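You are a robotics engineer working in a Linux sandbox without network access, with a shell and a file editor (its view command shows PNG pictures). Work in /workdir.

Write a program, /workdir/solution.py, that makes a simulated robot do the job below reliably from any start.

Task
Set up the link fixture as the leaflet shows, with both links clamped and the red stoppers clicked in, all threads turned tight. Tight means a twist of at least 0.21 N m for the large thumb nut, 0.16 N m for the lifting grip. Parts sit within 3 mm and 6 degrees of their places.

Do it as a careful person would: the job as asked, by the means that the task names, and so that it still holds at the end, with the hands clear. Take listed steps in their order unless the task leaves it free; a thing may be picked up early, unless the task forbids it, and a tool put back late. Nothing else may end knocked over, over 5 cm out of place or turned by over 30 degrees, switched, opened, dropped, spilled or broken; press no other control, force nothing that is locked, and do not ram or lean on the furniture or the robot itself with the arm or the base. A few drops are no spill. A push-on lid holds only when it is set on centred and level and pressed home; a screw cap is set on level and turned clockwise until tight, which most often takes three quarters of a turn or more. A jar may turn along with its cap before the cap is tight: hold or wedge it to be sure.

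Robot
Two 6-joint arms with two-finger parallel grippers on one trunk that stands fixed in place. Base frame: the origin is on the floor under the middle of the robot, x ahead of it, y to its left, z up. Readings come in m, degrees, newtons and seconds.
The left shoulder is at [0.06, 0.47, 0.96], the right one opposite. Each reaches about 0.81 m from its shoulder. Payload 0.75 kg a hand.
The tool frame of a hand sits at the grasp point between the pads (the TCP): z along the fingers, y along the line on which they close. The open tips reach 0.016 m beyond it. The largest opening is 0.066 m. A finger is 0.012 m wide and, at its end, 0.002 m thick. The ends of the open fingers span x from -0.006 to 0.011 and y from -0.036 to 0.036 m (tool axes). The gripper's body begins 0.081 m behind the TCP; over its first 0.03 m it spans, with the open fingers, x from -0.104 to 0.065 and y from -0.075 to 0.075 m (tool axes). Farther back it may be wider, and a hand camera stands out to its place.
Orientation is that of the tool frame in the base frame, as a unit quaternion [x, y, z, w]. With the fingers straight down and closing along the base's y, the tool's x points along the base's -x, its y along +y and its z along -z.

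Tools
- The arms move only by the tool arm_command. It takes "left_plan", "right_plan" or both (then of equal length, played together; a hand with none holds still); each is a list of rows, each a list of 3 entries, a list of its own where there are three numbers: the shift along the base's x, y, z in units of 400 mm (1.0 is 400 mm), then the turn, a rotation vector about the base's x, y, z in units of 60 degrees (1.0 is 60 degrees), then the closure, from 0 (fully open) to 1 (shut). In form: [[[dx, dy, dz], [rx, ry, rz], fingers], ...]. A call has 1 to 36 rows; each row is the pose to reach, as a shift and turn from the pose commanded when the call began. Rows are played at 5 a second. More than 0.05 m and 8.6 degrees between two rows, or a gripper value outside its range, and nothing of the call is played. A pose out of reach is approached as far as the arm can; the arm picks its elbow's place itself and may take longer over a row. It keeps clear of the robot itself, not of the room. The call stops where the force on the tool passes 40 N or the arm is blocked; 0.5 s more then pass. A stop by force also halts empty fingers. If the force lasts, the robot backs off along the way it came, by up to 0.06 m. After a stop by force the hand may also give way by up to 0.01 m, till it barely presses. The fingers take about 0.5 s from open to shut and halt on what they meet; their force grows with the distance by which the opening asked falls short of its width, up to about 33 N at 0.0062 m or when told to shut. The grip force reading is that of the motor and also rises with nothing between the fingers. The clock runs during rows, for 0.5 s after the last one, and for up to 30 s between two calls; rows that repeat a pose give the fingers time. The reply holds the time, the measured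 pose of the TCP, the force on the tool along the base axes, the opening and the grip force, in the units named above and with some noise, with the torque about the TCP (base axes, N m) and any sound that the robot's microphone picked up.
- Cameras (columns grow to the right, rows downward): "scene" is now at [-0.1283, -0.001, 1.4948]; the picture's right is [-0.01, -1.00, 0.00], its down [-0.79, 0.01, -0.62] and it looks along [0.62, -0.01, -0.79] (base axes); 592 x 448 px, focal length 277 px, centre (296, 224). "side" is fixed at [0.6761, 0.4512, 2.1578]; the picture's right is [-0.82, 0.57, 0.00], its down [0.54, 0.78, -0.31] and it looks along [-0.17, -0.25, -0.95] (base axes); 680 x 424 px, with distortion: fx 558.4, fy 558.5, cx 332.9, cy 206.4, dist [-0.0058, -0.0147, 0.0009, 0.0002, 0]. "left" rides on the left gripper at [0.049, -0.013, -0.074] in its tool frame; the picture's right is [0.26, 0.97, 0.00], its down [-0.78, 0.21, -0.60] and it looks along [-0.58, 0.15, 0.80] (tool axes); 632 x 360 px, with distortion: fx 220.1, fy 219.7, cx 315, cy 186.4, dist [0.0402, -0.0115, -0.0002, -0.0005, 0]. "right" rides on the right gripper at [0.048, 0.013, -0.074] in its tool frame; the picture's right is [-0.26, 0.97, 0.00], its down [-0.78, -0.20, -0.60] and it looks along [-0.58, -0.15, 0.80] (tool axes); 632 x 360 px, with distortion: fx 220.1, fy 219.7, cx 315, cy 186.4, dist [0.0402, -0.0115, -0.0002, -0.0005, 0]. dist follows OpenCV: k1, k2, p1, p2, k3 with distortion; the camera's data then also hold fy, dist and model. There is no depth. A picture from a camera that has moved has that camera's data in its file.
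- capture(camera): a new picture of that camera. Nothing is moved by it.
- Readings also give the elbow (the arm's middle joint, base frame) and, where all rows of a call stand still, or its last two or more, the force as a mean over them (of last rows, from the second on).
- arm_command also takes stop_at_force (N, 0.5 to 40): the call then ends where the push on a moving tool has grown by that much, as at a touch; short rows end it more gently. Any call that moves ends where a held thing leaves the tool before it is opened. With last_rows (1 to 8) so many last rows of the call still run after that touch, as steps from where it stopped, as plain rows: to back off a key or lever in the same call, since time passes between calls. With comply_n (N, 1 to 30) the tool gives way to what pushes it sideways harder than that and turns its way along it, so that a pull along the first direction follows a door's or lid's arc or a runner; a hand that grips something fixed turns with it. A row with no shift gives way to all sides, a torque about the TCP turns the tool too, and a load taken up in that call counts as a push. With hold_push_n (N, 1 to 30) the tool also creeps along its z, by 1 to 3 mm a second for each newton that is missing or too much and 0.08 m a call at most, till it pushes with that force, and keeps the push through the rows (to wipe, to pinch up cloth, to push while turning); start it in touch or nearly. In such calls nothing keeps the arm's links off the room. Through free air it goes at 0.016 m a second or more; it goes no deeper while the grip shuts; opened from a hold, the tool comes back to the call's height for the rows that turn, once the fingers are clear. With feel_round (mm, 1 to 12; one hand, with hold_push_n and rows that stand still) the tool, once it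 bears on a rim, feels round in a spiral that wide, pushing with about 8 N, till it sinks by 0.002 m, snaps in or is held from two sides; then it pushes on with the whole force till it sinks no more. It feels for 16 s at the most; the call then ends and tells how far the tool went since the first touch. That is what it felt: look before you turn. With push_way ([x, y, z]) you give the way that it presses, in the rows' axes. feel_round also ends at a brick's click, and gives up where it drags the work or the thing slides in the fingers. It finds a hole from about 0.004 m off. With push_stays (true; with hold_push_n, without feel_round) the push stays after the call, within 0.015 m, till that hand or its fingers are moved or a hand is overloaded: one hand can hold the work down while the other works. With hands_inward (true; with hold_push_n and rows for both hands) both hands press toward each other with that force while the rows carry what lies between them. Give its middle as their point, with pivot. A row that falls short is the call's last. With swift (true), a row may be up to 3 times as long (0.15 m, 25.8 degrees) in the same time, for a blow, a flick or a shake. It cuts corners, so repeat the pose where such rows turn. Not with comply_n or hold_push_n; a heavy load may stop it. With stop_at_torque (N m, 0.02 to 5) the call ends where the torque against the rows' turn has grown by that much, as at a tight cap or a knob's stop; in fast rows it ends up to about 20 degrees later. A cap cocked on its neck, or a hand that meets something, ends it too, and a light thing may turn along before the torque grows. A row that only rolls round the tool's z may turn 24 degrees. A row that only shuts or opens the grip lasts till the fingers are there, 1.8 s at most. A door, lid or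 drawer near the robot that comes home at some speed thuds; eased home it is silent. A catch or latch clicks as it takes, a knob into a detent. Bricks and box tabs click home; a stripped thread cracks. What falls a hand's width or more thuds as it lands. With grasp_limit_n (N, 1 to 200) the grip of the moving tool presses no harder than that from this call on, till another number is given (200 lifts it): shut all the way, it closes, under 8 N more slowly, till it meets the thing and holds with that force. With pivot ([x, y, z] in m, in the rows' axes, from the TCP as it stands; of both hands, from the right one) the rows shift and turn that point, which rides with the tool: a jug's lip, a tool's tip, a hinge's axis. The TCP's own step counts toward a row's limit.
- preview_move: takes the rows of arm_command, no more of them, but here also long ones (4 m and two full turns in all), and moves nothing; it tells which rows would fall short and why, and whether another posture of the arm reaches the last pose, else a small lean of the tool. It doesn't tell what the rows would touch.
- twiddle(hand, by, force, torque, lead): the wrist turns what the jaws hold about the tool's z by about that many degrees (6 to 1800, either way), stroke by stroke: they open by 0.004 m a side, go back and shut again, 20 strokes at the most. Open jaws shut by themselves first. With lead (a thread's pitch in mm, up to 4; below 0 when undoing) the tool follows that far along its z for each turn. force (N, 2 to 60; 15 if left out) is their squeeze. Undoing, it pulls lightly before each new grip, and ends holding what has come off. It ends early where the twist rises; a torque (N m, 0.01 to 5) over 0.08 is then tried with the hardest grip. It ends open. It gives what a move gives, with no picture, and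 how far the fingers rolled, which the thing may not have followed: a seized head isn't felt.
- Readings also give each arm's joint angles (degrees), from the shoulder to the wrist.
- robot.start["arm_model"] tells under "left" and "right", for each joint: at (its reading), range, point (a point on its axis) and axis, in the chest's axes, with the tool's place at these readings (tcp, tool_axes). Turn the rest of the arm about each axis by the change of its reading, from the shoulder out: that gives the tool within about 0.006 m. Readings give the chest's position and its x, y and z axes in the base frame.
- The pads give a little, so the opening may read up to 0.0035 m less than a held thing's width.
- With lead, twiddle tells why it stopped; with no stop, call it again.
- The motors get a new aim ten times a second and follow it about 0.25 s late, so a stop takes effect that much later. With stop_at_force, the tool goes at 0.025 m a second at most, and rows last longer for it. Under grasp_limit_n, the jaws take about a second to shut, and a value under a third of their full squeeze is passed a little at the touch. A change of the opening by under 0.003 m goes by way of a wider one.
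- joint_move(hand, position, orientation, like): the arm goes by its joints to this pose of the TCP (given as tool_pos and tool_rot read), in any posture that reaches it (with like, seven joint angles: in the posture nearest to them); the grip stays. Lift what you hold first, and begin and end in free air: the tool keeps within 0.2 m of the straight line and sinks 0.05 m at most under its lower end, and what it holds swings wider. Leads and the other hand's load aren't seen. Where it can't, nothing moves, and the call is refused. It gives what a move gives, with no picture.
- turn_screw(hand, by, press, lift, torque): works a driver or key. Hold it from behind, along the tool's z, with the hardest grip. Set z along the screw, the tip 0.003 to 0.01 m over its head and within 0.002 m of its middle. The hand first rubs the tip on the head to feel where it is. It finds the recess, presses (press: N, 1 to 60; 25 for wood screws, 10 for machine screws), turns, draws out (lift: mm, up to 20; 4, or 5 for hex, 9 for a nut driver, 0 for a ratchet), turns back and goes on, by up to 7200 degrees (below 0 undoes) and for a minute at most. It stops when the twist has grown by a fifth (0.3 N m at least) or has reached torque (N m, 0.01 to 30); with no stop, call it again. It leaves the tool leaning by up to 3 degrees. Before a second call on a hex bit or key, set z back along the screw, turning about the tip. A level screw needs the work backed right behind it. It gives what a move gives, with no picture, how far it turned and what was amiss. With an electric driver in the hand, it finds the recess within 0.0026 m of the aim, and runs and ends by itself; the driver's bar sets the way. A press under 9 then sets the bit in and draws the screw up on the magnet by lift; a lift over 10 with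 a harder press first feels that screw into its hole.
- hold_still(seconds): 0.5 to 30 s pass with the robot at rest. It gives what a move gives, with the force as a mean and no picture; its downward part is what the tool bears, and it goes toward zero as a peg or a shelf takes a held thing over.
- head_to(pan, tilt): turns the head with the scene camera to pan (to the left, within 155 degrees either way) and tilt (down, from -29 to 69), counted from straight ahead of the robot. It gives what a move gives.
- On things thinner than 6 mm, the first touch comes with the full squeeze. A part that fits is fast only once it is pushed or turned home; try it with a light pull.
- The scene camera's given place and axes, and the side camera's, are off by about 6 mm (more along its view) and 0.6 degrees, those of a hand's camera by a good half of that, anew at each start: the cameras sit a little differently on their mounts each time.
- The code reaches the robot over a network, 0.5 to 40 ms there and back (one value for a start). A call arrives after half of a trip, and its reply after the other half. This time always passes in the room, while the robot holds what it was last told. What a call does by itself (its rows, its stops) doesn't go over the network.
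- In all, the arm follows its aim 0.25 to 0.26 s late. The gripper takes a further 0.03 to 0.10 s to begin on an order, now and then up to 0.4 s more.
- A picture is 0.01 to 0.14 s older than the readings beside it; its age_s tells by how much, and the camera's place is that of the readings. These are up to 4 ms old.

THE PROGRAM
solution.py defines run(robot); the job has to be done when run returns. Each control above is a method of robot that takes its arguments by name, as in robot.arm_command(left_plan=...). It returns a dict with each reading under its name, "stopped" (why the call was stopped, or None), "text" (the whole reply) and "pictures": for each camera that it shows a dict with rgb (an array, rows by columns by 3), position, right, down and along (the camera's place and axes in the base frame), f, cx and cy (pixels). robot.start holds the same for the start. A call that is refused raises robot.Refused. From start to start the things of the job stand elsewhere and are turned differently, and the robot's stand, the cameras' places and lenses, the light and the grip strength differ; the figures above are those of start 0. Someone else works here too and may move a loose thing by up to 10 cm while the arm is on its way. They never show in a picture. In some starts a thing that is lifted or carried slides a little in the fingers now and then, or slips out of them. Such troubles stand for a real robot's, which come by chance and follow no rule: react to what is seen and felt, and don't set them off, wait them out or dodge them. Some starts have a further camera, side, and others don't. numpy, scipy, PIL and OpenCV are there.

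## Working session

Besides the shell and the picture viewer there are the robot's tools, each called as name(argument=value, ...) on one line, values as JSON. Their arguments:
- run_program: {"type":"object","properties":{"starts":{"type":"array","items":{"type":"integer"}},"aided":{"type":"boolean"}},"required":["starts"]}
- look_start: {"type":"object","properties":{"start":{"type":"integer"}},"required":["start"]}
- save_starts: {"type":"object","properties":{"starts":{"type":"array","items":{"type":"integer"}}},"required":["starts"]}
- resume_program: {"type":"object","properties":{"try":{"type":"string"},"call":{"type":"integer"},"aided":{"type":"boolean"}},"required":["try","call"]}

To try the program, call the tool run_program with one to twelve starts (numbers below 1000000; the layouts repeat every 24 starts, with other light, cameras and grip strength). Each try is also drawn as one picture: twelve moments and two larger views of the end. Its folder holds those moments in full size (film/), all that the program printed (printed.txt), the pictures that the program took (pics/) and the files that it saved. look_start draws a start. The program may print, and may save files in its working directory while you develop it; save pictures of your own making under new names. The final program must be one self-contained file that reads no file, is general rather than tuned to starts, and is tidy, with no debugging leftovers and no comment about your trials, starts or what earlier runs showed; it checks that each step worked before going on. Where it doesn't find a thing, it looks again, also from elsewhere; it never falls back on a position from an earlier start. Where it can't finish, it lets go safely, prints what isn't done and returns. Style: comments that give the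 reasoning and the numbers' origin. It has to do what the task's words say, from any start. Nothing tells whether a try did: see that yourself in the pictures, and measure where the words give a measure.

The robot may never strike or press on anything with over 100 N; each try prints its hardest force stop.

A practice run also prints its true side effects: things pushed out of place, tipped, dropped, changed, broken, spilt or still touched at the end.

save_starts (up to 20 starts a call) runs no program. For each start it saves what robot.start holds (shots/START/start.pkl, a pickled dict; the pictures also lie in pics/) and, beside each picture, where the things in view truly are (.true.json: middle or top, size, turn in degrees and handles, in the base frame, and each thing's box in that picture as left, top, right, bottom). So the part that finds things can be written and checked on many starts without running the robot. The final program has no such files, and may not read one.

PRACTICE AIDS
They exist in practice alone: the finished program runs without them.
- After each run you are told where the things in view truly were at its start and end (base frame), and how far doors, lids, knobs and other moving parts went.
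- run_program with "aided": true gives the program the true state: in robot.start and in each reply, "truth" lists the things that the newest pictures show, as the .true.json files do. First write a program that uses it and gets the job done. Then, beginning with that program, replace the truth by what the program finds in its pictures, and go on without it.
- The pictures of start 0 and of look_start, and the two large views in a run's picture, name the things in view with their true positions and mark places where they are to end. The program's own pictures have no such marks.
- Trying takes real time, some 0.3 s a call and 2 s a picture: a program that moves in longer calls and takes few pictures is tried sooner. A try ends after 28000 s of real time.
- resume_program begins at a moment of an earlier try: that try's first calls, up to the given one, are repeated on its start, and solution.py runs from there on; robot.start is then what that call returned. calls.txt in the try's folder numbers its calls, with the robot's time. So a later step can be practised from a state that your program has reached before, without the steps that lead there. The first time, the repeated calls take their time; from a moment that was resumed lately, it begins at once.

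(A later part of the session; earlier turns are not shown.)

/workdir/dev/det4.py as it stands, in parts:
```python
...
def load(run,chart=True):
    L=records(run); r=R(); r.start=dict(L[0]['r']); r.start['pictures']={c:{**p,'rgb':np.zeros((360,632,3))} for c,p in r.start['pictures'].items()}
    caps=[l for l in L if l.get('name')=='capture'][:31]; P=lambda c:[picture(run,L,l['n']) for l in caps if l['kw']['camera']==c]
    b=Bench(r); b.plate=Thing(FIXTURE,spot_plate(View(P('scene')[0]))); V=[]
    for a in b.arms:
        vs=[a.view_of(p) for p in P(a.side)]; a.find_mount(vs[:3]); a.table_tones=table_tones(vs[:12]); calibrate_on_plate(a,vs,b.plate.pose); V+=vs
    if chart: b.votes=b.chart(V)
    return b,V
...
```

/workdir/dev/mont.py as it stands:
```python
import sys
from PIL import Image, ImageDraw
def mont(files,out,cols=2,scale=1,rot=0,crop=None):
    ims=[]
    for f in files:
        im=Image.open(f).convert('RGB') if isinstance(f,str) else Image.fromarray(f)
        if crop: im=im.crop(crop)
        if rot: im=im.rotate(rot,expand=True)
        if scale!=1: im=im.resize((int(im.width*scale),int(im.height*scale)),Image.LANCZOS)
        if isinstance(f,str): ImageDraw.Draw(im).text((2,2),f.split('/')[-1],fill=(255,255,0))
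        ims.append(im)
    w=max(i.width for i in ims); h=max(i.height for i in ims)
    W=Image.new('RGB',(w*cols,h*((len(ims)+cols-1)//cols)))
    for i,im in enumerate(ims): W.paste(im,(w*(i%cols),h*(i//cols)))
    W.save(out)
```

```bash
cd /workdir; ls runs/018_start5 | head -20; cat dev/brief.py; grep -n -E "sweep|stroke|seated|TEXT" runs/018_start5/say.txt | tail -110 | cut -c1-170
```

```text
calls.txt
ck_104.pkl
ck_122.pkl
ck_139.pkl
ck_155.pkl
ck_174.pkl
ck_193.pkl
ck_210.pkl
ck_228.pkl
ck_247.pkl
ck_260.pkl
ck_277.pkl
ck_294.pkl
ck_319.pkl
ck_337.pkl
ck_356.pkl
ck_374.pkl
ck_393.pkl
ck_411.pkl
ck_431.pkl
import sys,re
# brief.py run [all] : one line per grasp; only troubled ones unless 'all'
for run in [a for a in sys.argv[1:] if a!='all']:
    print('#',run); blocks=[[]]
    for l in open(f'/workdir/runs/{run}/say.txt'):
        if ' == ' in l: blocks.append([])
        blocks[-1].append(l.rstrip())
    for b in blocks:
        out=[]; bad=False
        for l in b:
            w=l.split(' ',3)
            if len(w)<3 or not w[0].isdigit(): out.append(l[:150]); continue
            tag=w[2]; rest=w[3] if len(w)>3 else ''
            if tag=='==': out.append(w[0]+' '+re.sub(r" mm on the plate|at x |[(),']",'',rest))
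            elif tag in('probe','lowered','wiggled'): out.append(tag[0]+rest[:-1]); bad|=sum(o[0]=='p' for o in out)>2
            elif tag in('TROUBLE','GAVEUP','CRASH','SLID','REFUSED','gone','inspect','found','NOTE'): out.append(f'|{w[0]} {tag} {rest[:90]}'); bad=True
            elif tag=='TEXT':
                m=re.search(r"heard[^']*",rest)
                if m: out.append('|'+w[0]+' '+m.group(0)[:30])
        if out and (bad or 'all' in sys.argv): print(' '.join(out))
345:499 880s stroke 0.01 [.59 -.91 1.0] [-4.2 -7.0 2.5] 0.09 29.10
347:503 889s stroke 0.10 [-.26 -.87 -2.2] [-5.6 -6.8 .40] 0.09 28.90
349:505 892s seated 0.78 [.13 .44 4.6 -1.0 -.07 -.00]
351:508 898s stroke -0.00 [-.51 -.68 -1.5] [-7.3 -8.6 1.9] 0.04 28.20
353:512 907s stroke 0.05 [-.59 -.87 -2.7] [-5.6 -6.7 .70] 0.06 28.60
355:516 916s stroke 0.02 [.33 -1.3 .14] [-4.5 -6.8 1.5] 0.04 28.90
357:520 924s stroke 0.10 [-.88 -1.0 -3.4] [-3.9 -6.0 -.40] 0.10 29.30
359:522 927s seated 0.81 [.11 .38 3.0 -.67 -.00 -.01]
361:525 933s stroke 0.02 [1.4 -1.2 1.0] [-4.5 -6.9 3.0] 0.08 28.80
363:529 942s stroke 0.06 [.86 -1.2 .39] [-4.2 -6.9 1.4] 0.09 28.50
365:533 950s stroke 0.00 [1.0 -1.3 .65] [-4.8 -6.6 1.8] 0.07 28.40
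367:537 959s stroke 0.10 [-.66 -1.0 -1.1] [-5.4 -7.4 1.7] 0.05 28.90
370:539 962s seated 0.53 [-.38 -1.2 .05 3.3 .78 -.11]
372:542 969s stroke 0.03 [4.8 -9.4 -2.2] [-6.5 -11.9 2.9] 0.09 28.70
374:546 978s stroke 0.05 [6.6 -9.5 -.18] [-4.0 -11.4 2.9] 0.10 28.50
376:550 987s stroke 0.10 [5.8 -9.5 -1.2] [-4.0 -10.0 1.7] 0.09 28.40
378:554 995s stroke 0.01 [6.5 -9.6 -.05] [-6.9 -12.2 2.9] 0.09 28.70
380:556 998s seated 0.51 [-.31 -.77 -.77 1.8 -.04 .01]
382:559 1004s stroke 0.00 [5.9 -9.0 -.76] [-4.8 -10.7 1.5] 0.10 28.40
384:563 1013s stroke 0.10 [5.7 -9.0 -1.9] [-4.0 -10.9 1.3] 0.10 28.10
386:567 1022s stroke 0.07 [5.3 -8.9 -1.8] [-6.4 -11.9 2.3] 0.09 28.30
388:571 1031s stroke 0.09 [6.0 -8.7 -1.4] [-4.1 -8.8 1.3] 0.20 28.40
390:573 1034s seated 0.45 [-.34 -.48 -2.5 2.0 -.52 -.02]
392:576 1038s TEXT stopped in row 4 (right hand): the torque grew by the amount asked; the commanded pose is now the measured one ['stopped in row 4 (right hand): the tor
393:576 1038s stroke 0.00 [3.3 2.9 .16] [-.10 1.3 -6.2] -0.10 26.70
396:579 1041s seated 0.86 [.34 .11 -.91 -.81 1.2 .06]
398:583 1052s stroke 0.00 [-1.6 -.49 -1.3] [-5.9 -6.9 .50] 0.11 29.00
400:586 1055s seated 0.86 [.89 -.29 -1.0 .47 .89 -.11]
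402:590 1069s stroke 0.07 [-1.2 -.13 -.57] [-6.0 -6.9 1.6] 0.17 28.80
404:593 1072s seated 0.86 [.86 -.33 -1.0 .28 .88 .04]
406:597 1085s stroke 0.00 [-1.3 -.20 -.66] [-5.2 -6.3 .60] 0.21 29.00
408:600 1088s seated 0.85 [1.0 -.26 -1.0 .30 .83 -.17]
410:604 1099s TEXT stopped in row 3 (right hand): the torque grew by the amount asked; the commanded pose is now the measured one ['stopped in row 3 (right hand): the tor
411:604 1099s stroke -0.00 [-.15 -3.1 -3.3] [1.0 .90 -7.4] -0.02 28.80
413:607 1102s seated 0.83 [.34 .58 -1.1 -.88 .32 -.35]
438:641 1155s seated 0.83 [.48 -.19 6.5 .23 .78 .00]
439:641 1155s sweep left 30 17
441:643 1159s seated 0.83 [.67 -.43 6.5 .51 .66 .25]
443:647 1170s stroke 0.07 [1.9 1.3 -2.0] [-4.2 2.8 .20] 0.09 28.40
445:651 1180s stroke 0.07 [1.9 1.0 -1.2] [-4.3 3.0 -.20] 0.12 28.80
447:655 1189s stroke 0.00 [1.7 .78 -1.7] [-1.0 -.60 1.5] 0.03 28.60
449:659 1199s stroke 0.00 [1.4 -.24 .24] [-4.8 1.2 .80] 0.10 29.20
451:661 1202s seated 0.65 [.32 .26 5.3 -.64 .29 -.04]
453:664 1209s stroke 0.08 [2.1 1.6 -3.5] [-3.0 1.2 -1.2] 0.12 28.60
455:668 1218s stroke 0.01 [1.8 1.2 -3.6] [-1.8 -.50 -1.8] 0.14 28.60
457:672 1228s stroke 0.00 [1.8 .23 .15] [-3.7 .80 1.2] 0.13 28.70
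459:676 1237s stroke 0.00 [1.8 .85 -1.1] [-4.6 2.1 1.4] 0.10 29.10
461:678 1240s seated 0.67 [.55 .26 3.4 -.77 .32 -.10]
463:681 1247s stroke 0.00 [2.3 .67 -2.2] [-1.9 .60 -1.0] 0.12 28.50
465:685 1256s stroke 0.06 [2.4 2.5 -3.2] [-6.0 4.5 .20] 0.14 28.60
467:689 1266s stroke 0.07 [2.1 2.0 -3.5] [-4.1 1.5 -.20] 0.15 29.10
469:693 1275s stroke 0.00 [2.2 1.5 -1.6] [-5.1 2.5 1.2] 0.07 29.20
471:695 1278s seated 0.66 [.56 .32 1.6 -.77 .58 .04]
473:698 1284s stroke 0.01 [2.3 1.0 -2.0] [-4.0 2.0 .10] 0.12 28.50
475:702 1294s stroke 0.01 [2.3 1.1 -1.1] [-4.0 2.4 .70] 0.12 28.60
477:706 1303s stroke 0.00 [2.2 1.0 -.23] [-4.1 2.2 1.7] 0.14 28.90
479:710 1313s stroke 0.00 [2.2 1.8 -2.3] [-4.2 2.5 .60] 0.09 29.20
482:712 1316s seated 0.66 [.28 .06 .19 -.79 -.17 -.11]
484:715 1323s stroke 0.09 [2.4 1.3 -2.9] [-3.2 1.8 -.10] 0.25 28.60
486:719 1330s TEXT stopped in row 4 (left hand): the torque grew by the amount asked; the commanded pose is now the measured one ['stopped in row 4 (left hand): the torqu
487:719 1330s stroke 0.04 [-1.9 .25 -3.3] [-1.3 2.3 -5.0] -0.28 28.30
489:722 1332s seated 0.80 [.68 .30 -1.1 -.20 .68 .34]
491:726 1340s TEXT stopped in row 4 (left hand): the torque grew by the amount asked; the commanded pose is now the measured one ['stopped in row 4 (left hand): the torqu
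492:726 1340s stroke 0.00 [-2.1 -.07 -1.1] [.10 .50 -6.1] -0.28 28.80
494:729 1342s seated 0.81 [1.0 .34 -1.5 -.10 .38 -.01]
509:747 1370s seated 0.60 [.84 .29 3.3 -.41 .75 -.02]
510:747 1370s sweep right 15 17
512:749 1374s seated 0.61 [.66 .28 3.6 -.36 .66 .02]
514:753 1386s stroke 0.02 [.55 -.47 -1.1] [-6.2 -5.8 1.1] 0.06 28.20
516:757 1396s stroke 0.04 [.31 -.62 -1.0] [-4.8 -5.7 .60] 0.04 28.30
518:761 1405s stroke 0.00 [.61 -.71 -1.4] [-4.8 -5.7 2.0] 0.04 28.70
520:765 1414s stroke 0.00 [.84 -.69 -.26] [-5.7 -4.9 1.6] -0.01 28.60
522:767 1417s seated 0.67 [-.01 .25 3.0 -.64 .05 -.12]
524:770 1424s stroke 0.00 [-.84 -.86 -3.1] [-5.6 -4.4 .30] 0.05 28.00
526:774 1434s stroke 0.00 [-.53 -.70 .07] [-6.3 -6.1 2.0] 0.07 28.70
528:778 1443s stroke 0.06 [-.15 -1.0 -.90] [-6.9 -6.3 1.9] 0.08 28.80
530:782 1452s stroke -0.00 [-.43 -.59 -1.3] [-6.2 -5.1 1.5] 0.04 28.20
532:784 1455s seated 0.66 [-.05 .30 1.0 -.72 .02 -.21]
534:787 1463s stroke 0.00 [.20 -.70 -.69] [-7.2 -5.8 1.5] 0.07 28.00
536:791 1472s stroke -0.00 [-.90 -.35 -2.8] [-5.2 -3.5 .10] 0.05 28.50
538:795 1482s stroke 0.07 [.32 -1.2 -1.7] [-6.0 -4.9 .90] 0.05 28.70
540:799 1489s TEXT stopped in row 4 (right hand): the torque grew by the amount asked; the commanded pose is now the measured one ['stopped in row 4 (right hand): the tor
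541:799 1489s stroke 0.07 [-.02 -.62 -.89] [-1.3 -.30 -4.0] -0.28 28.00
543:802 1492s seated 0.59 [-.15 .26 -1.0 -.71 .42 .03]
545:806 1503s stroke 0.00 [-.82 -.00 -.04] [-5.8 -5.7 2.2] 0.46 28.80
547:809 1506s seated 0.68 [-.55 .00 .16 .12 .21 -.14]
549:813 1516s TEXT stopped in row 2 (right hand): the torque grew by the amount asked; the commanded pose is now the measured one ['stopped in row 2 (right hand): the tor
550:813 1516s stroke 0.00 [.39 .42 .84] [-4.3 -1.1 -5.9] -0.18 28.60
553:816 1519s seated 0.59 [.04 .11 -.65 -.86 .21 -.10]
578:850 1573s seated 0.52 [.34 .18 4.0 .65 .39 .06]
579:850 1573s sweep left 10 19
581:852 1578s seated 0.52 [.31 -.27 3.1 .60 .69 -.06]
583:856 1590s stroke 0.00 [1.8 -.19 -.71] [-1.9 1.3 .70] 0.06 28.70
585:860 1600s stroke 0.03 [1.1 -.68 -1.3] [-3.2 1.0 -.20] 0.09 28.10
587:864 1611s stroke 0.00 [1.2 -.52 -1.3] [-.80 .30 -1.0] 0.04 28.30
589:868 1621s stroke 0.02 [1.4 -.12 -1.5] [-2.4 1.3 -1.0] 0.06 28.40
591:870 1624s seated 0.64 [.26 .31 2.2 -.24 .25 -.06]
593:873 1633s stroke 0.00 [2.2 .28 .30] [-.70 2.2 1.6] 0.02 28.80
595:877 1643s stroke 0.03 [2.0 .88 -2.5] [-2.6 2.9 -1.8] 0.05 28.60
597:881 1653s stroke 0.00 [1.4 .37 -.56] [-4.2 2.3 .50] 0.05 27.70
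599:885 1665s stroke 0.00 [1.3 .25 .00] [-2.6 2.3 1.0] 0.03 28.20
602:887 1668s seated 0.64 [-.02 .05 .13 -.41 .70 -.00]
604:890 1676s stroke 0.00 [2.6 -.11 .27] [-3.0 2.1 -.70] 0.08 28.60
606:894 1688s stroke 0.02 [2.4 2.0 -1.2] [-3.3 2.9 .10] 0.22 28.40
608:898 1694s TEXT stopped in row 3 (left hand): the torque grew by the amount asked; the commanded pose is now the measured one ['stopped in row 3 (left hand): the torqu
609:898 1694s stroke 0.00 [-.19 -.62 -.86] [-3.8 3.7 -6.0] -0.31 28.00
611:901 1697s seated 0.53 [.15 -.14 -2.1 -1.2 .68 -.05]
613:905 1704s TEXT stopped in row 3 (left hand): the torque grew by the amount asked; the commanded pose is now the measured one ['stopped in row 3 (left hand): the torqu
614:905 1704s stroke 0.04 [.13 -.59 .27] [.30 -.30 -1.5] -0.26 28.10
616:908 1707s seated 0.52 [.04 .06 -2.5 -.86 1.1 -.03]
```

```bash
cd /workdir; ls runs/018_start5 | grep -v ck_; sed -n 366,371p runs/018_start5/say.txt | cut -c1-200; grep -n "NOTE plate" runs/018_start5/say.txt | cut -c1-100 | tail -30; for s in 6 8 10; do echo "# $s"; grep -E "sweep|stroke|seated|TEXT" runs/018_start$s/say.txt | grep -B3 -A2 "TEXT stopped" | grep -v TEXT | cut -c1-110; done
```

```text
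calls.txt
film
film.png
log.pkl
pics
printed.txt
say.txt
solution.py
535 955s miss [-.53 .10 -.28] [1.0 -.48 .60] 1.30
537 959s stroke 0.10 [-.66 -1.0 -1.1] [-5.4 -7.4 1.7] 0.05 28.90
539 962s NOTE plate 0.79 0.83 [.63 7.4 -.01]
539 962s plate 0.83 [.63 7.4 -1.4]
539 962s seated 0.53 [-.38 -1.2 .05 3.3 .78 -.11]
540 964s miss [-1.1 -1.8 -2.1] [.90 -.54 .27] 2.40
97:185 313s NOTE plate 0.68 0.69 [-.14 -.06 -.05]
105:193 324s NOTE plate 0.69 0.69 [.03 .10 .01]
274:411 718s NOTE plate 0.64 0.65 [-.37 .30 -.31]
368:539 962s NOTE plate 0.79 0.83 [.63 7.4 -.01]
394:579 1041s NOTE plate 0.75 0.79 [-1.9 -8.0 -.31]
480:712 1316s NOTE plate 0.84 0.84 [-1.8 .14 .04]
551:816 1519s NOTE plate 0.81 0.82 [-1.9 .27 -.32]
600:887 1668s NOTE plate 0.80 0.81 [-2.6 .76 .40]
# 6
565 1016s seated 0.79 [-.07 .39 .57 -.76 .05 .09]
568 1022s stroke 0.06 [.31 -1.1 2.0] [-6.2 -5.6 3.5] 0.07 29.00
572 1031s stroke 0.00 [-.57 -1.0 -1.1] [-3.2 -4.9 .10] 0.05 28.40
576 1040s stroke 0.07 [-.18 -1.0 .31] [-1.5 -.10 6.4] -0.42 28.40
579 1044s seated 0.84 [1.3 .10 -1.4 -.08 .56 .06]
583 1053s stroke 0.10 [-1.2 -1.3 -2.4] [-.40 .90 -4.6] -0.24 28.10
586 1057s seated 0.84 [.19 .45 -.85 -.60 .64 -.34]
--
679 1259s stroke 0.02 [-1.1 -3.3 1.6] [-7.9 3.7 2.5] 0.10 28.90
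683 1269s stroke 0.06 [-.61 -2.1 -.41] [-9.3 4.6 2.3] 0.07 28.40
687 1278s stroke 0.00 [-.68 -3.1 1.3] [-12.1 6.7 3.3] 0.14 28.30
691 1286s stroke 0.00 [-.89 .23 -.10] [-.10 1.4 -4.5] -0.13 28.60
694 1289s seated 0.85 [.90 .11 -1.3 -.43 .65 -.02]
698 1297s stroke 0.00 [2.0 -.20 1.4] [.40 .90 -5.8] -0.28 28.20
701 1300s seated 0.83 [1.0 -.03 -1.5 .00 .79 .02]
--
759 1425s stroke 0.00 [-1.5 -.09 -.13] [-6.1 -3.9 2.3] 0.06 28.50
763 1436s stroke 0.01 [-2.9 .73 -1.9] [-5.7 -3.8 .40] 0.07 27.60
767 1446s stroke 0.04 [-1.0 .10 1.3] [-7.6 -5.6 4.7] 0.05 28.20
771 1455s stroke 0.05 [-1.1 -1.5 -3.0] [-.70 .70 -5.8] -0.30 28.50
774 1458s seated 0.62 [-.04 .51 -1.3 -.75 .26 .15]
778 1465s stroke 0.04 [-1.1 -1.9 -2.2] [-2.9 .00 -6.6] -0.37 28.00
781 1468s seated 0.66 [.02 .08 -.49 -1.0 -.10 .01]
--
853 1624s stroke 0.05 [-.87 .21 -2.6] [-4.9 1.2 .20] 0.04 28.10
855 1627s seated 0.69 [.06 .08 .38 -.60 .29 .09]
858 1636s stroke 0.03 [-1.3 -.12 -2.7] [-6.9 3.2 .20] 0.05 28.30
862 1648s stroke 0.01 [-1.4 .31 -1.3] [4.5 -1.9 7.8] -0.30 27.90
865 1651s seated 0.75 [-.09 .34 -.40 .65 .05 -.08]
869 1661s stroke 0.00 [-.72 .80 1.2] [-3.1 3.9 -6.0] -0.34 28.40
872 1665s seated 0.61 [.13 .03 -1.4 -.78 .50 .04]
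# 8
400 735s seated 0.91 [-.47 1.0 -.59 1.0 .64 -.04]
428 784s seated 0.91 [.36 .58 -.40 1.0 .67 -.60]
445 810s seated 0.74 [.31 -.01 -.94 -.45 .15 -.16]
500 907s seated 0.76 [.31 -.80 -.48 .46 -.80 -.33]
517 930s seated 0.78 [-.46 .43 .47 -.23 -1.4 -.04]
--
632 1156s stroke 0.08 [2.1 .58 -3.4] [.50 .20 .10] 0.02 28.00
636 1166s stroke 0.02 [1.9 1.4 -3.9] [.70 -.40 2.7] -0.01 28.10
640 1176s stroke 0.00 [1.9 1.1 -3.4] [-1.1 .80 3.2] 0.13 28.80
644 1184s stroke 0.00 [-.38 -.15 -3.1] [-1.5 1.6 -1.6] -0.27 28.80
647 1186s seated 0.87 [.77 .16 -1.9 -.67 .47 .05]
651 1193s stroke 0.04 [-.14 -.48 1.0] [-2.5 2.4 -6.7] -0.24 28.20
654 1196s seated 0.87 [.60 .09 -1.8 -.72 .68 -.02]
--
746 1388s stroke 0.03 [1.8 -1.2 1.1] [1.1 -.90 -.40] 0.04 28.70
750 1398s stroke 0.01 [1.7 -.35 -.05] [2.1 -1.0 1.1] 0.02 29.00
754 1408s stroke 0.06 [1.6 .19 -.77] [1.3 .80 .40] 0.17 28.80
758 1415s stroke 0.02 [.56 -.13 -.10] [.40 .40 -5.1] -0.25 28.30
761 1418s seated 0.90 [.39 .22 -1.2 -1.0 .58 -.04]
765 1427s stroke 0.00 [-.08 .45 1.6] [-2.0 2.5 -5.4] -0.40 28.30
768 1430s seated 0.87 [.70 .12 -1.6 -.51 .59 .19]
--
825 1545s stroke 0.00 [2.4 .58 1.2] [-2.0 1.3 -.10] 0.06 28.40
829 1555s stroke 0.08 [2.2 1.3 -1.1] [.40 .40 -.20] 0.09 27.90
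833 1564s stroke 0.01 [2.0 .75 -.22] [-1.0 -.10 -.20] 0.03 28.10
837 1571s stroke 0.00 [-.79 .66 -.32] [-.20 2.1 -6.7] -0.34 28.50
840 1574s seated 0.58 [.42 .14 -2.0 .04 1.1 .23]
844 1581s stroke 0.00 [-1.2 -1.1 .72] [-3.5 4.9 -6.0] -0.33 27.80
847 1584s seated 0.57 [.26 .23 -1.4 -.52 .88 .02]
--
899 1694s stroke 0.01 [.56 .69 -.50] [.50 .20 .30] 0.08 27.70
901 1697s seated 0.63 [-.04 -.06 .28 -.82 .40 -.02]
904 1704s stroke 0.01 [1.4 -1.0 .17] [2.9 -1.2 -.30] 0.01 28.10
908 1714s stroke 0.04 [.89 .24 -.66] [2.2 -.10 .60] 0.06 28.20
911 1717s seated 0.62 [.03 -.80 -.49 -.57 -.22 .10]
915 1728s stroke 0.00 [-.13 -.43 1.1] [-.50 .40 -5.6] -0.34 28.30
918 1730s seated 0.53 [.09 -.09 -2.2 -1.5 .11 .03]
# 10
693 1270s seated 0.79 [-.05 .37 .35 .13 .47 .24]
696 1276s stroke 0.00 [-.92 -.60 -2.1] [-5.2 -7.0 2.4] 0.09 29.30
700 1285s stroke 0.03 [-2.3 -.48 -5.1] [-7.1 -8.8 1.5] 0.07 28.80
704 1295s stroke 0.04 [-.89 -.68 -3.3] [-.90 1.4 7.0] -0.42 28.50
707 1298s seated 0.76 [1.1 -.04 -1.2 .03 .37 .09]
711 1308s stroke 0.00 [-.43 -1.6 -1.8] [-5.0 -2.8 -4.3] -0.29 29.10
714 1310s seated 0.84 [.14 .81 -.80 -1.1 .29 .27]
--
823 1533s stroke 0.10 [-1.0 -.58 -3.4] [-5.4 1.6 -.10] 0.09 29.00
827 1542s stroke 0.00 [-1.0 -.92 -1.2] [-6.8 1.6 .70] 0.06 28.30
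831 1551s stroke 0.04 [-1.2 -2.2 -.20] [-6.0 .50 1.3] 0.07 28.40
835 1559s stroke 0.05 [.62 -.89 -.81] [-1.1 1.8 -1.3] -0.20 29.00
838 1562s seated 0.90 [1.1 -.41 -1.9 .48 .88 -.18]
842 1570s stroke 0.02 [-.13 .14 -.13] [-2.0 3.1 -5.8] -0.33 28.40
845 1573s seated 0.86 [.85 .24 -1.6 -.46 .81 -.04]
--
903 1696s stroke 0.03 [-.02 -.70 .36] [-8.0 -7.6 2.5] 0.07 28.50
907 1705s stroke 0.00 [.65 -1.0 .80] [-8.2 -7.1 1.6] 0.08 27.90
911 1714s stroke 0.00 [.53 -.59 1.0] [-8.8 -7.2 3.2] 0.13 28.10
915 1722s stroke 0.08 [-.07 .24 .81] [-3.4 -.90 -5.6] -0.35 28.50
918 1725s seated 0.54 [.04 .12 -1.5 -1.4 .09 -.13]
922 1731s stroke 0.00 [-.69 .11 -.56] [-4.3 -2.2 -5.7] -0.32 28.00
925 1734s seated 0.57 [.19 -.20 .37 -.75 -.01 -.11]
--
978 1859s stroke 0.02 [-1.1 -.94 -1.7] [-4.1 .70 .30] 0.07 28.10
980 1863s seated 0.70 [-.04 -.09 .65 -.45 .19 -.20]
983 1871s stroke 0.05 [-1.1 -.92 -2.4] [-5.2 2.4 .50] 0.05 27.70
987 1881s stroke 0.00 [-.51 -2.2 -.47] [2.2 -.80 8.2] -0.22 27.90
990 1884s seated 0.68 [.27 -.79 -.57 -.42 -.27 .06]
994 1894s stroke 0.00 [.03 1.0 -1.4] [-.20 1.1 -7.0] -0.31 28.30
997 1898s seated 0.58 [-.02 -.09 -1.3 -.49 .76 .06]
```

```bash
cd /workdir/dev; cat lib.py | head -40; cat jj.py; cat > tq.py <<'E'
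import sys,pickle,numpy as np
from scipy.spatial.transform import Rotation as R
def recs(run):
    f=open(f'/workdir/runs/{run}/log.pkl','rb')
    while True:
        try: yield pickle.load(f)
        except EOFError: return
for run in sys.argv[1:]:
    print('#',run); L=[r for r in recs(run) if 'name' in r]
    idx=[i for i,r in enumerate(L) if 'stop_at_torque' in r.get('kw',{})]
    for k,i in enumerate(idx):
        r=L[i]; s='left' if 'left_plan' in r['kw'] else 'right'; a,b=L[i-1]['r'],r['r']
        nxt=L[idx[k+1]]['r'].get('stopped') if k+1<len(idx) else None
        if not (b.get('stopped') or nxt): continue
        d=(R.from_quat(b[s+'_tool_rot'])*R.from_quat(a[s+'_tool_rot']).inv()).as_rotvec(degrees=True)
        print(r['n'],s[0],(b.get('stopped') or '')[8:17],'turn %.1f of %.0f'%(d[2],r['kw'][s+'_plan'][-1][1][2]*60),'tq %.2f -> %.2f'%(a[s+'_torque'][2],b[s+'_torque'][2]),'grip',b[s+'_grip_force'],'dt %.1f'%(b['time_s']-a['time_s']))
E
python tq.py 018_start5 018_start6 018_start8 018_start10
```

```text
import glob,pickle,json,sys,time
for _f in sorted(glob.glob('/workdir/src/[a-y]_*.py')): exec(compile(open(_f).read(),_f,'exec'),globals())
np.set_printoptions(precision=2,suppress=True,linewidth=200)
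def overlay(view,items,scale=2,crop=None,rot=True,blockers=()):
    im=view.rgb.clip(0,255).astype(np.uint8)
    im=(255*(im/255.)**0.7).astype(np.uint8)
    im=cv2.resize(im,None,fx=scale,fy=scale,interpolation=cv2.INTER_CUBIC)
    cols=[(255,0,255),(0,255,255),(255,0,0),(0,255,0),(255,255,0)]
    for i,(s,T) in enumerate(items):
        t=Trace(view,s,T,blockers)
        for p in t.pixels: cv2.circle(im,tuple(np.round(((p+0.5)*scale-0.5)*16).astype(int)),10,cols[i%5],-1,cv2.LINE_AA,4)
    if crop is not None:
        x0,y0,x1,y1=(np.array(crop).astype(int)*scale).astype(int); M=np.float32([[1,0,-x0],[0,1,-y0]]); im=cv2.warpAffine(im,M,(int(x1-x0),int(y1-y0)))
    return np.ascontiguousarray(im[::-1,::-1]) if rot else im
from mont import mont
say=snap=lambda *a:None
from sn import *
run=sys.argv[1]; L=records(run); side=sys.argv[2]
for l in L:
    if 'name' in l and int(sys.argv[3])<=l['n']<=int(sys.argv[4]) and l['name']!='capture':
        r=l['r']; p=l['kw'].get(side+'_plan'); print(l['n'],len(p or []),np.round(np.array(p[-1][0])*400) if p else '',np.array(r[side+'_tool_pos'])*1000,np.delete(r[side+'_joint angles'],2),r[side+'_force'],round(r[side+'_finger_gap']*1000,1))
# 018_start5
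571 r  turn -96.4 of -96 tq -0.09 -> 0.20 grip 21.0 dt 3.7
576 r in row 4  turn -22.0 of -96 tq 0.02 -> -0.10 grip 20.7 dt 1.7
597 r  turn -95.7 of -96 tq 0.02 -> 0.21 grip 20.9 dt 4.9
604 r in row 3  turn -17.8 of -96 tq 0.00 -> -0.02 grip 20.6 dt 1.5
715 l  turn -126.0 of -127 tq -0.09 -> 0.25 grip 20.8 dt 4.0
719 l in row 4  turn -19.8 of -127 tq -0.04 -> -0.28 grip 21.1 dt 1.7
726 l in row 4  turn -20.5 of -127 tq 0.02 -> -0.28 grip 21.0 dt 1.7
795 r  turn -128.2 of -128 tq -0.07 -> 0.05 grip 21.0 dt 4.0
799 r in row 4  turn -25.9 of -128 tq -0.07 -> -0.28 grip 21.5 dt 1.7
806 r  turn -126.4 of -128 tq 0.19 -> 0.46 grip 20.7 dt 5.5
813 r in row 2  turn -1.4 of -128 tq 0.08 -> -0.18 grip 20.8 dt 0.9
894 l  turn -141.9 of -143 tq -0.02 -> 0.22 grip 20.8 dt 6.1
898 l in row 3  turn -1.7 of -143 tq 0.01 -> -0.31 grip 20.9 dt 1.0
905 l in row 3  turn -10.1 of -143 tq -0.04 -> -0.26 grip 21.1 dt 1.5
# 018_start6
572 r  turn -97.8 of -97 tq 0.05 -> 0.05 grip 32.6 dt 3.4
576 r in row 11 turn -75.4 of -97 tq -0.07 -> -0.42 grip 32.8 dt 3.9
583 r in row 3  turn -17.8 of -97 tq -0.16 -> -0.24 grip 32.8 dt 1.4
687 l  turn -114.7 of -114 tq 0.06 -> 0.14 grip 32.6 dt 4.1
691 l in row 4  turn -21.0 of -114 tq 0.04 -> -0.13 grip 32.8 dt 1.7
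698 l in row 5  turn -29.7 of -114 tq 0.15 -> -0.28 grip 31.1 dt 2.3
767 r  turn -128.4 of -129 tq -0.04 -> 0.05 grip 32.6 dt 3.9
771 r in row 4  turn -26.3 of -129 tq -0.05 -> -0.30 grip 33.5 dt 2.1
778 r in row 3  turn -12.5 of -129 tq -0.04 -> -0.37 grip 33.1 dt 1.2
858 l  turn -144.5 of -145 tq -0.03 -> 0.05 grip 33.0 dt 5.9
862 l in row 21 turn -139.9 of -145 tq -0.01 -> -0.30 grip 32.9 dt 6.0
869 l in row 3  turn -5.6 of -145 tq 0.06 -> -0.34 grip 33.2 dt 1.0
# 018_start8
640 l  turn -142.3 of -143 tq 0.04 -> 0.13 grip 32.8 dt 4.3
644 l in row 4  turn -23.6 of -143 tq 0.01 -> -0.27 grip 32.8 dt 1.9
651 l in row 3  turn -15.1 of -143 tq -0.04 -> -0.24 grip 32.6 dt 1.3
754 l  turn -142.7 of -143 tq -0.06 -> 0.17 grip 32.7 dt 4.3
758 l in row 4  turn -23.6 of -143 tq -0.02 -> -0.25 grip 33.1 dt 1.9
765 l in row 8  turn -43.4 of -143 tq 0.13 -> -0.40 grip 32.5 dt 2.7
833 l  turn -126.2 of -127 tq -0.01 -> 0.03 grip 33.0 dt 4.3
837 l in row 5  turn -31.2 of -127 tq 0.03 -> -0.34 grip 32.3 dt 1.6
844 l in row 3  turn -6.4 of -127 tq 0.09 -> -0.33 grip 33.1 dt 1.1
904 l  turn -143.2 of -143 tq -0.01 -> 0.01 grip 33.1 dt 4.3
908 l in row 19 turn -141.9 of -143 tq -0.04 -> 0.06 grip 33.2 dt 4.7
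915 l in row 3  turn -3.2 of -143 tq 0.06 -> -0.34 grip 31.8 dt 0.9
# 018_start10
700 r  turn -95.5 of -95 tq -0.03 -> 0.07 grip 33.2 dt 3.8
704 r in row 12 turn -79.7 of -95 tq -0.04 -> -0.42 grip 32.6 dt 4.7
711 r in row 2  turn -2.5 of -95 tq 0.04 -> -0.29 grip 32.9 dt 0.9
831 l  turn -111.5 of -111 tq -0.04 -> 0.07 grip 32.7 dt 3.6
835 l in row 7  turn -50.1 of -111 tq -0.05 -> -0.20 grip 33.4 dt 2.3
842 l in row 3  turn -15.0 of -111 tq -0.02 -> -0.33 grip 32.4 dt 1.3
911 r  turn -127.6 of -128 tq 0.04 -> 0.13 grip 32.9 dt 3.9
915 r in row 4  turn -21.1 of -128 tq -0.08 -> -0.35 grip 33.0 dt 1.7
922 r in row 3  turn -7.3 of -128 tq 0.04 -> -0.32 grip 32.5 dt 1.1
983 l  turn -143.7 of -144 tq -0.05 -> 0.05 grip 33.3 dt 5.4
987 l in row 18 turn -121.2 of -144 tq 0.02 -> -0.22 grip 32.9 dt 4.1
994 l in row 5  turn -17.1 of -144 tq 0.09 -> -0.31 grip 33.2 dt 1.5
```

```bash
cd /workdir; python - <<'E'
import json,glob
f=sorted(glob.glob('shots/0/pics/*.true.json')+glob.glob('shots/0/*.true.json'))
d=json.load(open([x for x in f if 'scene' in x][0]))
for t in (d if isinstance(d,list) else d.get('things',d)):
    print(str(t)[:200])
E
cat dev/held2.py; cat dev/sn.py; cat dev/stop1.py
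```

```text
{'name': 'locating pin', 'centre': [0.348, 0.277, 0.758], 'size': [0.018, 0.018, 0.037], 'yaw': -37.0, 'tilt': 0, 'foot_top_z': [0.74, 0.777], 'box': [207, 246, 213, 254]}
{'name': 'locating pin', 'centre': [0.63, 0.438, 0.758], 'size': [0.018, 0.018, 0.037], 'yaw': -116.0, 'tilt': 0, 'foot_top_z': [0.74, 0.777], 'box': [178, 184, 184, 192]}
{'name': 'locating pin', 'centre': [0.441, 0.415, 0.758], 'size': [0.018, 0.018, 0.037], 'yaw': 56.0, 'tilt': 0, 'foot_top_z': [0.74, 0.777], 'box': [171, 224, 178, 232]}
{'name': 'locating pin', 'centre': [0.437, 0.166, 0.758], 'size': [0.018, 0.018, 0.037], 'yaw': 56.0, 'tilt': 0, 'foot_top_z': [0.74, 0.777], 'box': [245, 224, 251, 232]}
{'name': 'heel post', 'centre': [0.464, 0.362, 0.766], 'size': [0.02, 0.02, 0.051], 'yaw': 22.0, 'tilt': 0, 'foot_top_z': [0.74, 0.791], 'box': [187, 215, 195, 226]}
{'name': 'heel post', 'centre': [0.388, 0.092, 0.766], 'size': [0.02, 0.02, 0.051], 'yaw': 90.0, 'tilt': 0, 'foot_top_z': [0.74, 0.791], 'box': [265, 232, 272, 243]}
{'name': 'datum ball pin', 'centre': [0.352, 0.038, 0.765], 'size': [0.018, 0.018, 0.051], 'yaw': -39.0, 'tilt': 0, 'foot_top_z': [0.74, 0.791], 'box': [283, 241, 288, 252]}
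{'name': 'setting block', 'centre': [0.442, -0.359, 0.752], 'size': [0.04, 0.025, 0.025], 'yaw': 158.0, 'tilt': 0, 'foot_top_z': [0.74, 0.765], 'box': [398, 217, 409, 232]}
{'name': 'milled link', 'centre': [0.532, 0.508, 0.748], 'size': [0.08, 0.036, 0.016], 'yaw': -14.0, 'tilt': 0, 'foot_top_z': [0.74, 0.756], 'box': [145, 200, 167, 220]}
{'name': 'fixture strap', 'centre': [0.361, -0.051, 0.746], 'size': [0.024, 0.102, 0.012], 'yaw': 23.0, 'tilt': 0, 'foot_top_z': [0.74, 0.752], 'box': [298, 240, 329, 257]}
{'name': 'thick washer', 'centre': [0.389, -0.19, 0.758], 'size': [0.023, 0.023, 0.005], 'yaw': -89.0, 'tilt': 0, 'foot_top_z': [0.756, 0.761], 'box': [352, 234, 359, 241]}
{'name': 'milled link', 'centre': [0.73, 0.36, 0.748], 'size': [0.08, 0.036, 0.016], 'yaw': -77.0, 'tilt': 0, 'foot_top_z': [0.74, 0.756], 'box': [205, 166, 218, 177]}
{'name': 'fixture strap', 'centre': [0.597, -0.308, 0.746], 'size': [0.024, 0.102, 0.012], 'yaw': 161.0, 'tilt': 0, 'foot_top_z': [0.74, 0.752], 'box': [365, 188, 393, 200]}
{'name': 'thick washer', 'centre': [0.39, -0.246, 0.758], 'size': [0.023, 0.023, 0.005], 'yaw': -89.0, 'tilt': 0, 'foot_top_z': [0.756, 0.761], 'box': [369, 234, 377, 240]}
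{'name': 'chip stopper', 'centre': [0.706, 0.166, 0.749], 'size': [0.018, 0.018, 0.019], 'yaw': 132.0, 'tilt': 0, 'foot_top_z': [0.74, 0.759]}
{'name': 'chip stopper', 'centre': [0.442, -0.054, 0.749], 'size': [0.018, 0.018, 0.019], 'yaw': -8.0, 'tilt': 0, 'foot_top_z': [0.74, 0.759]}
from sn import *
import lib
class A: pass
log=[]; lib.say=lambda *a: log.append(a); lib.snap=lambda tag,v,it,*a: log.append((tag,*a))
ims=[]
for run in sys.argv[1:]:
    L=records(run); closed={int(l.split()[0])+1 for l in open(f'/workdir/runs/{run}/say.txt') if ' closed ' in l}; h=None; out=[]; t0=time.time(); n=0
    plate=[s for s in L if s.get('snap')=='plate'][0]['items'][0][1]
    for s in L:
        if s.get('snap')!='held': continue
        v=view_at(run,L,s); k,p=s['items'][0]; log.clear()
        if s['n'] in closed:
            h=Hold.__new__(Hold); h.thing=Thing(KINDS[k],p); h.arm=A(); h.arm.gap=s['gap']; h.bench=A(); h.bench.blockers=lambda t:[(PLATE,plate)]; h.inside=inverse(s['tool'])@p; h.slid=False; c=0
            if k=='red stopper':
                for _ in range(2): h.adopt(v,h.fit(v,h.inside,(1.5,.3,.3,.7,.7,.7)))
                out.append('stop %d %.2f'%(s['n'],log[-1][1])); cc=v.project(h.thing.middle); ims.append(overlay(v,[(STOPPER.shape,h.thing.pose)],2,np.r_[cc-40,cc+40]))
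            h.grasped=h.inside
        elif c<4:
            c+=1; n+=1; h.check(v)
            if len(log)>1 or log[-1][1]<0.45: out.append('%s %d %s %s'%(k[-5:],s['n'],np.round(log[0][1:3 if len(log)>1 else 2],2),log[-1][2].round(1)))
    print(run,'%.1fs'%((time.time()-t0)/n),'; '.join(out))
if ims: mont(ims[:8],'/workdir/pics/a.png',cols=8)
from lib import *
from PIL import Image
def records(run):
    f=open(f'/workdir/runs/{run}/log.pkl','rb'); out=[]
    while True:
        try: out.append(pickle.load(f))
        except Exception: return out
KINDS={k.name:k for k in PARTS+[FIXTURE,RACK,STAND]}
def picfile(run,L,n):
    caps=[l for l in L if l.get('name')=='capture']; k=sum(l['n']<=n for l in caps)-1
    fs=sorted(glob.glob(f'/workdir/runs/{run}/pics/*.png'),key=lambda f:int(f.split('/')[-1].split('_')[0]))
    return caps[k],fs[len(fs)-len(caps)+k]
def picture(run,L,n):
    c,f=picfile(run,L,n)
    return {**c['r']['pictures'][c['kw']['camera']],'rgb':np.array(Image.open(f).convert('RGB'))}
def view_at(run,L,s):
    v=View(picture(run,L,s['n'])); v.pose=s['pose']; v.tool=s['tool']; v.blockers=[(finger_bulk(s['gap']),s['tool'])]; return v
if __name__=='__main__':
    # sn.py half scale run:n,n,n ...   (n- for no overlay)
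    half,scale=int(sys.argv[1]),float(sys.argv[2]); ims=[]
    for a in sys.argv[3:]:
        run,ns=a.split(':'); L=records(run)
        for n in ns.split(','):
            bare=n.endswith('-'); n=int(n.rstrip('-'))
            s=[l for l in L if 'snap' in l and l['n']<=n][-1]; v=view_at(run,L,s); items=[(KINDS[k].shape,p) for k,p in s['items']]
            c=v.project(apply(items[-1][1],items[-1][0].middle))
            im=overlay(v,[] if bare else items,scale,np.r_[c-half,c+half] if half else None); cv2.putText(im,f"{run[4:]} {s['n']}",(2,12),0,.45,(255,255,0)); ims.append(im)
    mont(ims,'/workdir/pics/a.png',cols=max(1,min(len(ims),int(1300//ims[0].shape[1]))))
from sn import *
from scipy.optimize import minimize
G=[]
for run in ['012_start0','012_start3','012_start14','012_start20']:
    L=records(run); S=[s for s in L if s.get('snap')=='refit' and s['items'][0][0]=='red stopper' and upright(s['items'][0][1])]
    for a,b in zip(S,S[1:]):
        if b['n']-a['n']==2 and a['gap']>60: G.append(([view_at(run,L,a),view_at(run,L,b)],b['items'][0][1]))
print(len(G))
def shape(p): return Shape([lathe((p[0]-1,0),(p[0],1.5),(p[0],9)),lathe((p[1]-p[6],p[2]),(p[1],p[2]+p[6]+.01),(p[1],p[3]),(p[4],p[5]))])
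def fits(p):
    s=shape(p); return s,[Fit(s,vs[-1:],T,T,(2,2,.7,.3,.3,1),reaches=(5,3,2,1.4,1,.8)) for vs,T in G]
def cost(p): return -np.mean([f.match for f in fits(p)[1]])
p=np.array([4.7,9,7,17.3,7.6,19,.3]); best=cost(p); print(best)
for step in (.6,.3):
  for it in range(2):
    for i in range(7):
        for d in (step,-step):
            q=p.copy(); q[i]+=d
            if q[6]<0: continue
            c=cost(q)
            if c<best: p,best=q,c
  print(p,best)
s,F=fits(p); ims=[]
for f,(vs,T) in zip(F,G):
    cc=vs[-1].project(apply(f.pose,s.middle)); ims.append(overlay(vs[-1],[(s,f.pose)],3,np.r_[cc-35,cc+35])); print(round(f.match,2),round(f.pose[2,3],1),end='; ')
mont(ims[:6],'/workdir/pics/a.png',cols=6)
```

```bash
cd /workdir; for s in 5 6 8 10; do echo "# $s"; awk '/ == /{p=($0~/stopper/)} p' runs/018_start$s/say.txt | grep -E " (==|held|probe|closed|refit|seated|TROUBLE|found|SLID) " | cut -c1-120 | head -48; done
```

```text
# 5
247 418s == red stopper at x -58, y -127 mm on the plate 4.91 [('left', 40)] [491.2 193.6 750.4]
250 428s refit 0.75 0.77 [-.14 -.07 -1.2]
252 432s refit 0.36 0.11 [.45 -2.7 -2.6]
252 432s TROUBLE the red stopper isn't where it should be
260 445s found red stopper [427.0 256.2 749.1] 90.21 [1.5 1.1]
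260 445s == red stopper at x -58, y -127 mm on the plate 4.97 [('left', 40)] [433.6 149.5 750.6]
262 457s refit 0.75 0.80 [-.61 -.47 -2.2]
264 460s refit 0.74 0.77 [.38 -.20 .07]
266 463s closed 16.50 18.00 [.11 -.74 .33]
267 463s held 0.61 [2.2 .07 -1.0 .00 .17 .01] 16.50
270 471s held 0.48 [1.5 .41 -.60 -.13 .46 .22] 16.90
272 474s probe -1.77
277 480s seated 0.87 [.37 -.56 .75 1.0 .88 -.02]
277 480s == red stopper at x -58, y 127 mm on the plate 10.80 [('left', -75), ('left', 50)] [427.0 256.2 749.1]
279 488s refit 0.67 0.67 [-.16 .15 -.69]
281 492s refit 0.69 0.75 [.69 -.17 -.63]
283 494s closed 16.60 18.00 [.13 -.07 -.15]
284 494s held 0.70 [.84 .28 -.08 .01 -.57 .02] 16.60
287 501s SLID 0.64 0.80
287 501s held 0.80 [-.93 .23 2.2 -.09 -4.1 -.50] 16.60
294 510s refit 0.72 0.73 [-1.4 -.27 -.85]
294 510s == red stopper at x -58, y 127 mm on the plate 8.16 [('left', 50)] [418.6 99.7 748.1]
297 520s refit 0.59 0.59 [-1.5 -1.2 -.59]
299 523s refit 0.63 0.69 [-.16 .09 1.0]
301 526s closed 16.80 18.00 [.07 -.42 .24]
302 526s held 0.13 [-.42 -.23 -.32 .10 -.05 -.12] 16.80
305 534s SLID 0.23 0.64
305 534s held 0.64 [3.6 .61 2.4 -.65 1.0 1.1] 16.80
307 537s probe -1.51
312 544s seated 0.89 [-.06 -.86 1.8 2.3 -.33 .05]
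314 551s seated 0.91 [.34 -.72 2.6 .66 .10 -.03]
# 6
267 472s == red stopper at x -58, y -127 mm on the plate 4.68 [('left', 40)] [627.0 209.9 750.3]
270 481s refit 0.77 0.81 [1.8 .10 -1.5]
272 485s refit 0.66 0.72 [-.46 .63 .73]
274 488s closed 16.50 18.00 [1.3 -.52 .22]
275 488s held 0.69 [-.63 .11 .38 -.24 .30 .21] 16.50
278 494s held 0.72 [-.06 .15 -.06 -.09 1.2 .09] 16.50
280 498s probe -2.53
285 504s seated 0.88 [.50 -.72 2.0 1.7 1.6 -.01]
288 515s seated 0.93 [.56 -.01 1.9 .04 .52 -.00]
293 523s == red stopper at x -58, y 127 mm on the plate 2.54 [('left', 15)] [400.6 311.4 750.5]
296 531s refit 0.78 0.80 [.79 .40 -1.4]
298 534s refit 0.76 0.88 [.26 .52 .33]
300 536s closed 16.10 18.00 [1.1 .48 .32]
301 536s held 0.87 [.61 .25 -.03 .02 .12 .03] 16.10
304 542s held 0.88 [-.18 -.11 .33 .13 .43 -.06] 16.10
306 546s probe -3.16
311 552s seated 0.94 [.40 -.76 2.6 .73 .68 .01]
313 556s seated 0.94 [.42 -.51 2.4 .49 .31 .00]
# 8
229 366s == red stopper at x -58, y -127 mm on the plate 2.50 [('left', 15)] [541.8 615.9 749.9]
231 401s refit 0.86 0.90 [.50 .45 -1.7]
233 405s refit 0.83 0.89 [.22 .48 -.41]
235 407s closed 16.50 18.00 [-.77 -.18 -.60]
236 407s held 0.91 [.42 .51 .02 -.04 .15 -.02] 16.50
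239 415s held 0.92 [-.12 -.03 .32 .06 .06 -.02] 16.60
241 418s probe -1.72
246 424s seated 0.93 [-.01 -.20 2.4 .10 .27 -.06]
248 429s seated 0.91 [.05 -.22 1.9 .20 -.15 -.03]
253 437s == red stopper at x -58, y 127 mm on the plate 18.42 [('left', 140), ('left', -50)] [408.1 261.7 749.0]
255 473s refit 0.69 0.68 [.88 1.3 -.30]
257 476s refit 0.63 0.61 [-.42 -.36 -1.3]
259 479s closed 16.90 18.00 [-.60 -1.0 .76]
260 479s held 0.60 [.75 .31 .10 .42 .03 .34] 16.90
263 487s held 0.63 [-.04 -.08 -.03 -.08 -1.0 -.05] 16.50
269 494s refit 0.62 0.62 [-3.6 2.7 -1.7]
269 494s == red stopper at x -58, y 127 mm on the plate 9.17 [('left', -50)] [346.4 2.5 747.4]
272 507s refit 0.75 0.76 [-1.0 -1.9 -.61]
274 510s refit 0.80 0.86 [.25 .41 .33]
276 513s closed 16.40 18.00 [-.60 .53 -1.1]
277 513s held 0.69 [2.7 .37 -1.8 -.04 .13 -.11] 16.40
280 521s held 0.78 [.45 -.03 .12 -.07 -.46 -.08] 16.40
282 524s probe -0.86
285 530s held 0.81 [.01 -.12 -.17 -.02 -.20 -.01] 16.40
287 533s probe 1.10
289 535s held 0.78 [.02 -.01 .02 .04 .06 .05] 16.40
291 539s probe 0.66
293 541s held 0.76 [.01 .03 -.06 -.03 -.10 -.04] 16.40
295 544s probe -0.90
298 550s held 0.76 [-.03 -.04 .12 .03 .16 .05] 16.40
300 553s probe 0.78
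302 555s held 0.78 [.03 .04 -.14 -.03 -.15 -.04] 16.40
304 558s probe -0.98
307 563s held 0.81 [.01 -.01 .06 .03 .06 .03] 16.40
309 567s probe -0.32
311 569s held 0.77 [-.02 -.05 .08 .02 .11 .02] 16.40
313 573s probe 0.52
315 575s held 0.79 [.00 .03 -.10 -.02 -.11 -.03] 16.40
317 578s probe -0.97
320 584s held 0.77 [.01 .02 .13 .00 .07 -.00] 16.40
322 587s probe 0.47
323 589s TROUBLE the red stopper at x -58, y 127 mm on the plate wouldn't go in
326 602s held 0.87 [-.24 .21 .55 .15 1.0 .16] 16.40
340 630s found red stopper [353.6 -25.7 748.4] 89.83 [1.4 1.3]
340 630s == red stopper at x -58, y 127 mm on the plate 10.62 [('right', 50), ('left', 15)] [353.6 -25.7 748.4]
343 643s refit 0.76 0.77 [.19 .47 -.47]
345 646s refit 0.75 0.75 [.06 -.16 .43]
347 649s closed 16.50 18.00 [.12 -.61 -.42]
# 10
249 419s == red stopper at x -58, y -127 mm on the plate 4.33 [('left', 40)] [698.5 310.3 749.7]
252 429s refit 0.84 0.86 [.78 -.70 -1.2]
254 432s refit 0.77 0.78 [-.42 .41 .83]
256 435s closed 16.40 18.00 [1.2 .35 .30]
257 435s held 0.67 [-2.1 .29 1.3 -.24 .61 .25] 16.40
260 442s held 0.64 [-.27 .13 -.26 -.10 .02 .07] 16.40
262 446s probe 0.39
264 448s held 0.67 [.02 .03 .01 .09 -.08 -.09] 16.40
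266 452s probe -0.04
268 455s held 0.67 [.10 .00 -.02 -.03 -.06 .03] 16.40
270 458s probe 0.34
272 461s held 0.68 [-.01 -.01 -.01 .00 .07 -.00] 16.40
274 464s probe 0.66
276 467s held 0.67 [.03 -.01 -.04 .00 -.05 -.00] 16.40
278 470s probe 0.64
280 473s held 0.67 [-.02 .00 .03 -.00 -.01 .01] 16.40
282 476s probe -0.23
284 479s held 0.68 [.01 .01 -.02 -.00 .02 .00] 16.40
286 483s probe 0.76
288 485s held 0.66 [-.04 .00 .05 .01 .04 -.01] 16.40
290 489s probe -0.44
292 492s held 0.65 [.00 .01 -.01 -.02 -.01 .02] 16.40
294 495s probe 0.40
296 498s held 0.68 [.02 -.01 -.03 .03 .00 -.03] 16.40
298 501s probe 0.68
299 504s TROUBLE the red stopper at x -58, y -127 mm on the plate wouldn't go in
301 509s held 0.77 [.45 -.13 -.05 .10 .87 -.05] 16.40
315 536s found red stopper [357.5 -148.5 750.3] 0.04 [1.7 1.3]
315 536s == red stopper at x -58, y -127 mm on the plate 2.50 [('right', 15)] [357.5 -148.5 750.3]
317 540s refit 0.82 0.85 [.78 1.0 -1.5]
319 543s refit 0.85 0.92 [.55 .19 -.45]
321 546s closed 16.20 18.00 [.63 .18 1.6]
322 546s held 0.92 [-.61 -.32 .07 .12 .05 -.03] 16.20
325 551s held 0.85 [.30 .05 -.33 .01 -.23 -.01] 16.20
327 556s probe -3.51
331 559s seated 0.94 [.31 .20 2.6 -.36 .55 .05]
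333 564s seated 0.96 [.45 .33 2.4 -.26 .39 -.00]
338 573s == red stopper at x -58, y 127 mm on the plate 2.50 [('left', 15)] [619.8 445.0 750.4]
341 581s refit 0.78 0.83 [.61 .25 -1.6]
343 584s refit 0.34 0.02 [.65 .06 -1.3]
343 584s TROUBLE the red stopper isn't where it should be
351 598s found red stopper [546.7 452.6 750.5] 179.82 [1.2 1.1]
351 598s == red stopper at x -58, y 127 mm on the plate 16.55 [('left', 140), ('left', 50)] [546.7 452.6 750.5]
353 612s refit 0.43 0.43 [1.9 .46 .22]
355 616s refit 0.34 0.30 [-.26 -.18 .05]
357 618s closed 20.60 18.00 [-.07 .58 .55]
357 618s TROUBLE the fingers didn't close on the red stopper
365 635s found red stopper [547.1 443.7 749.8] 179.89 [1.3 1.2]
```

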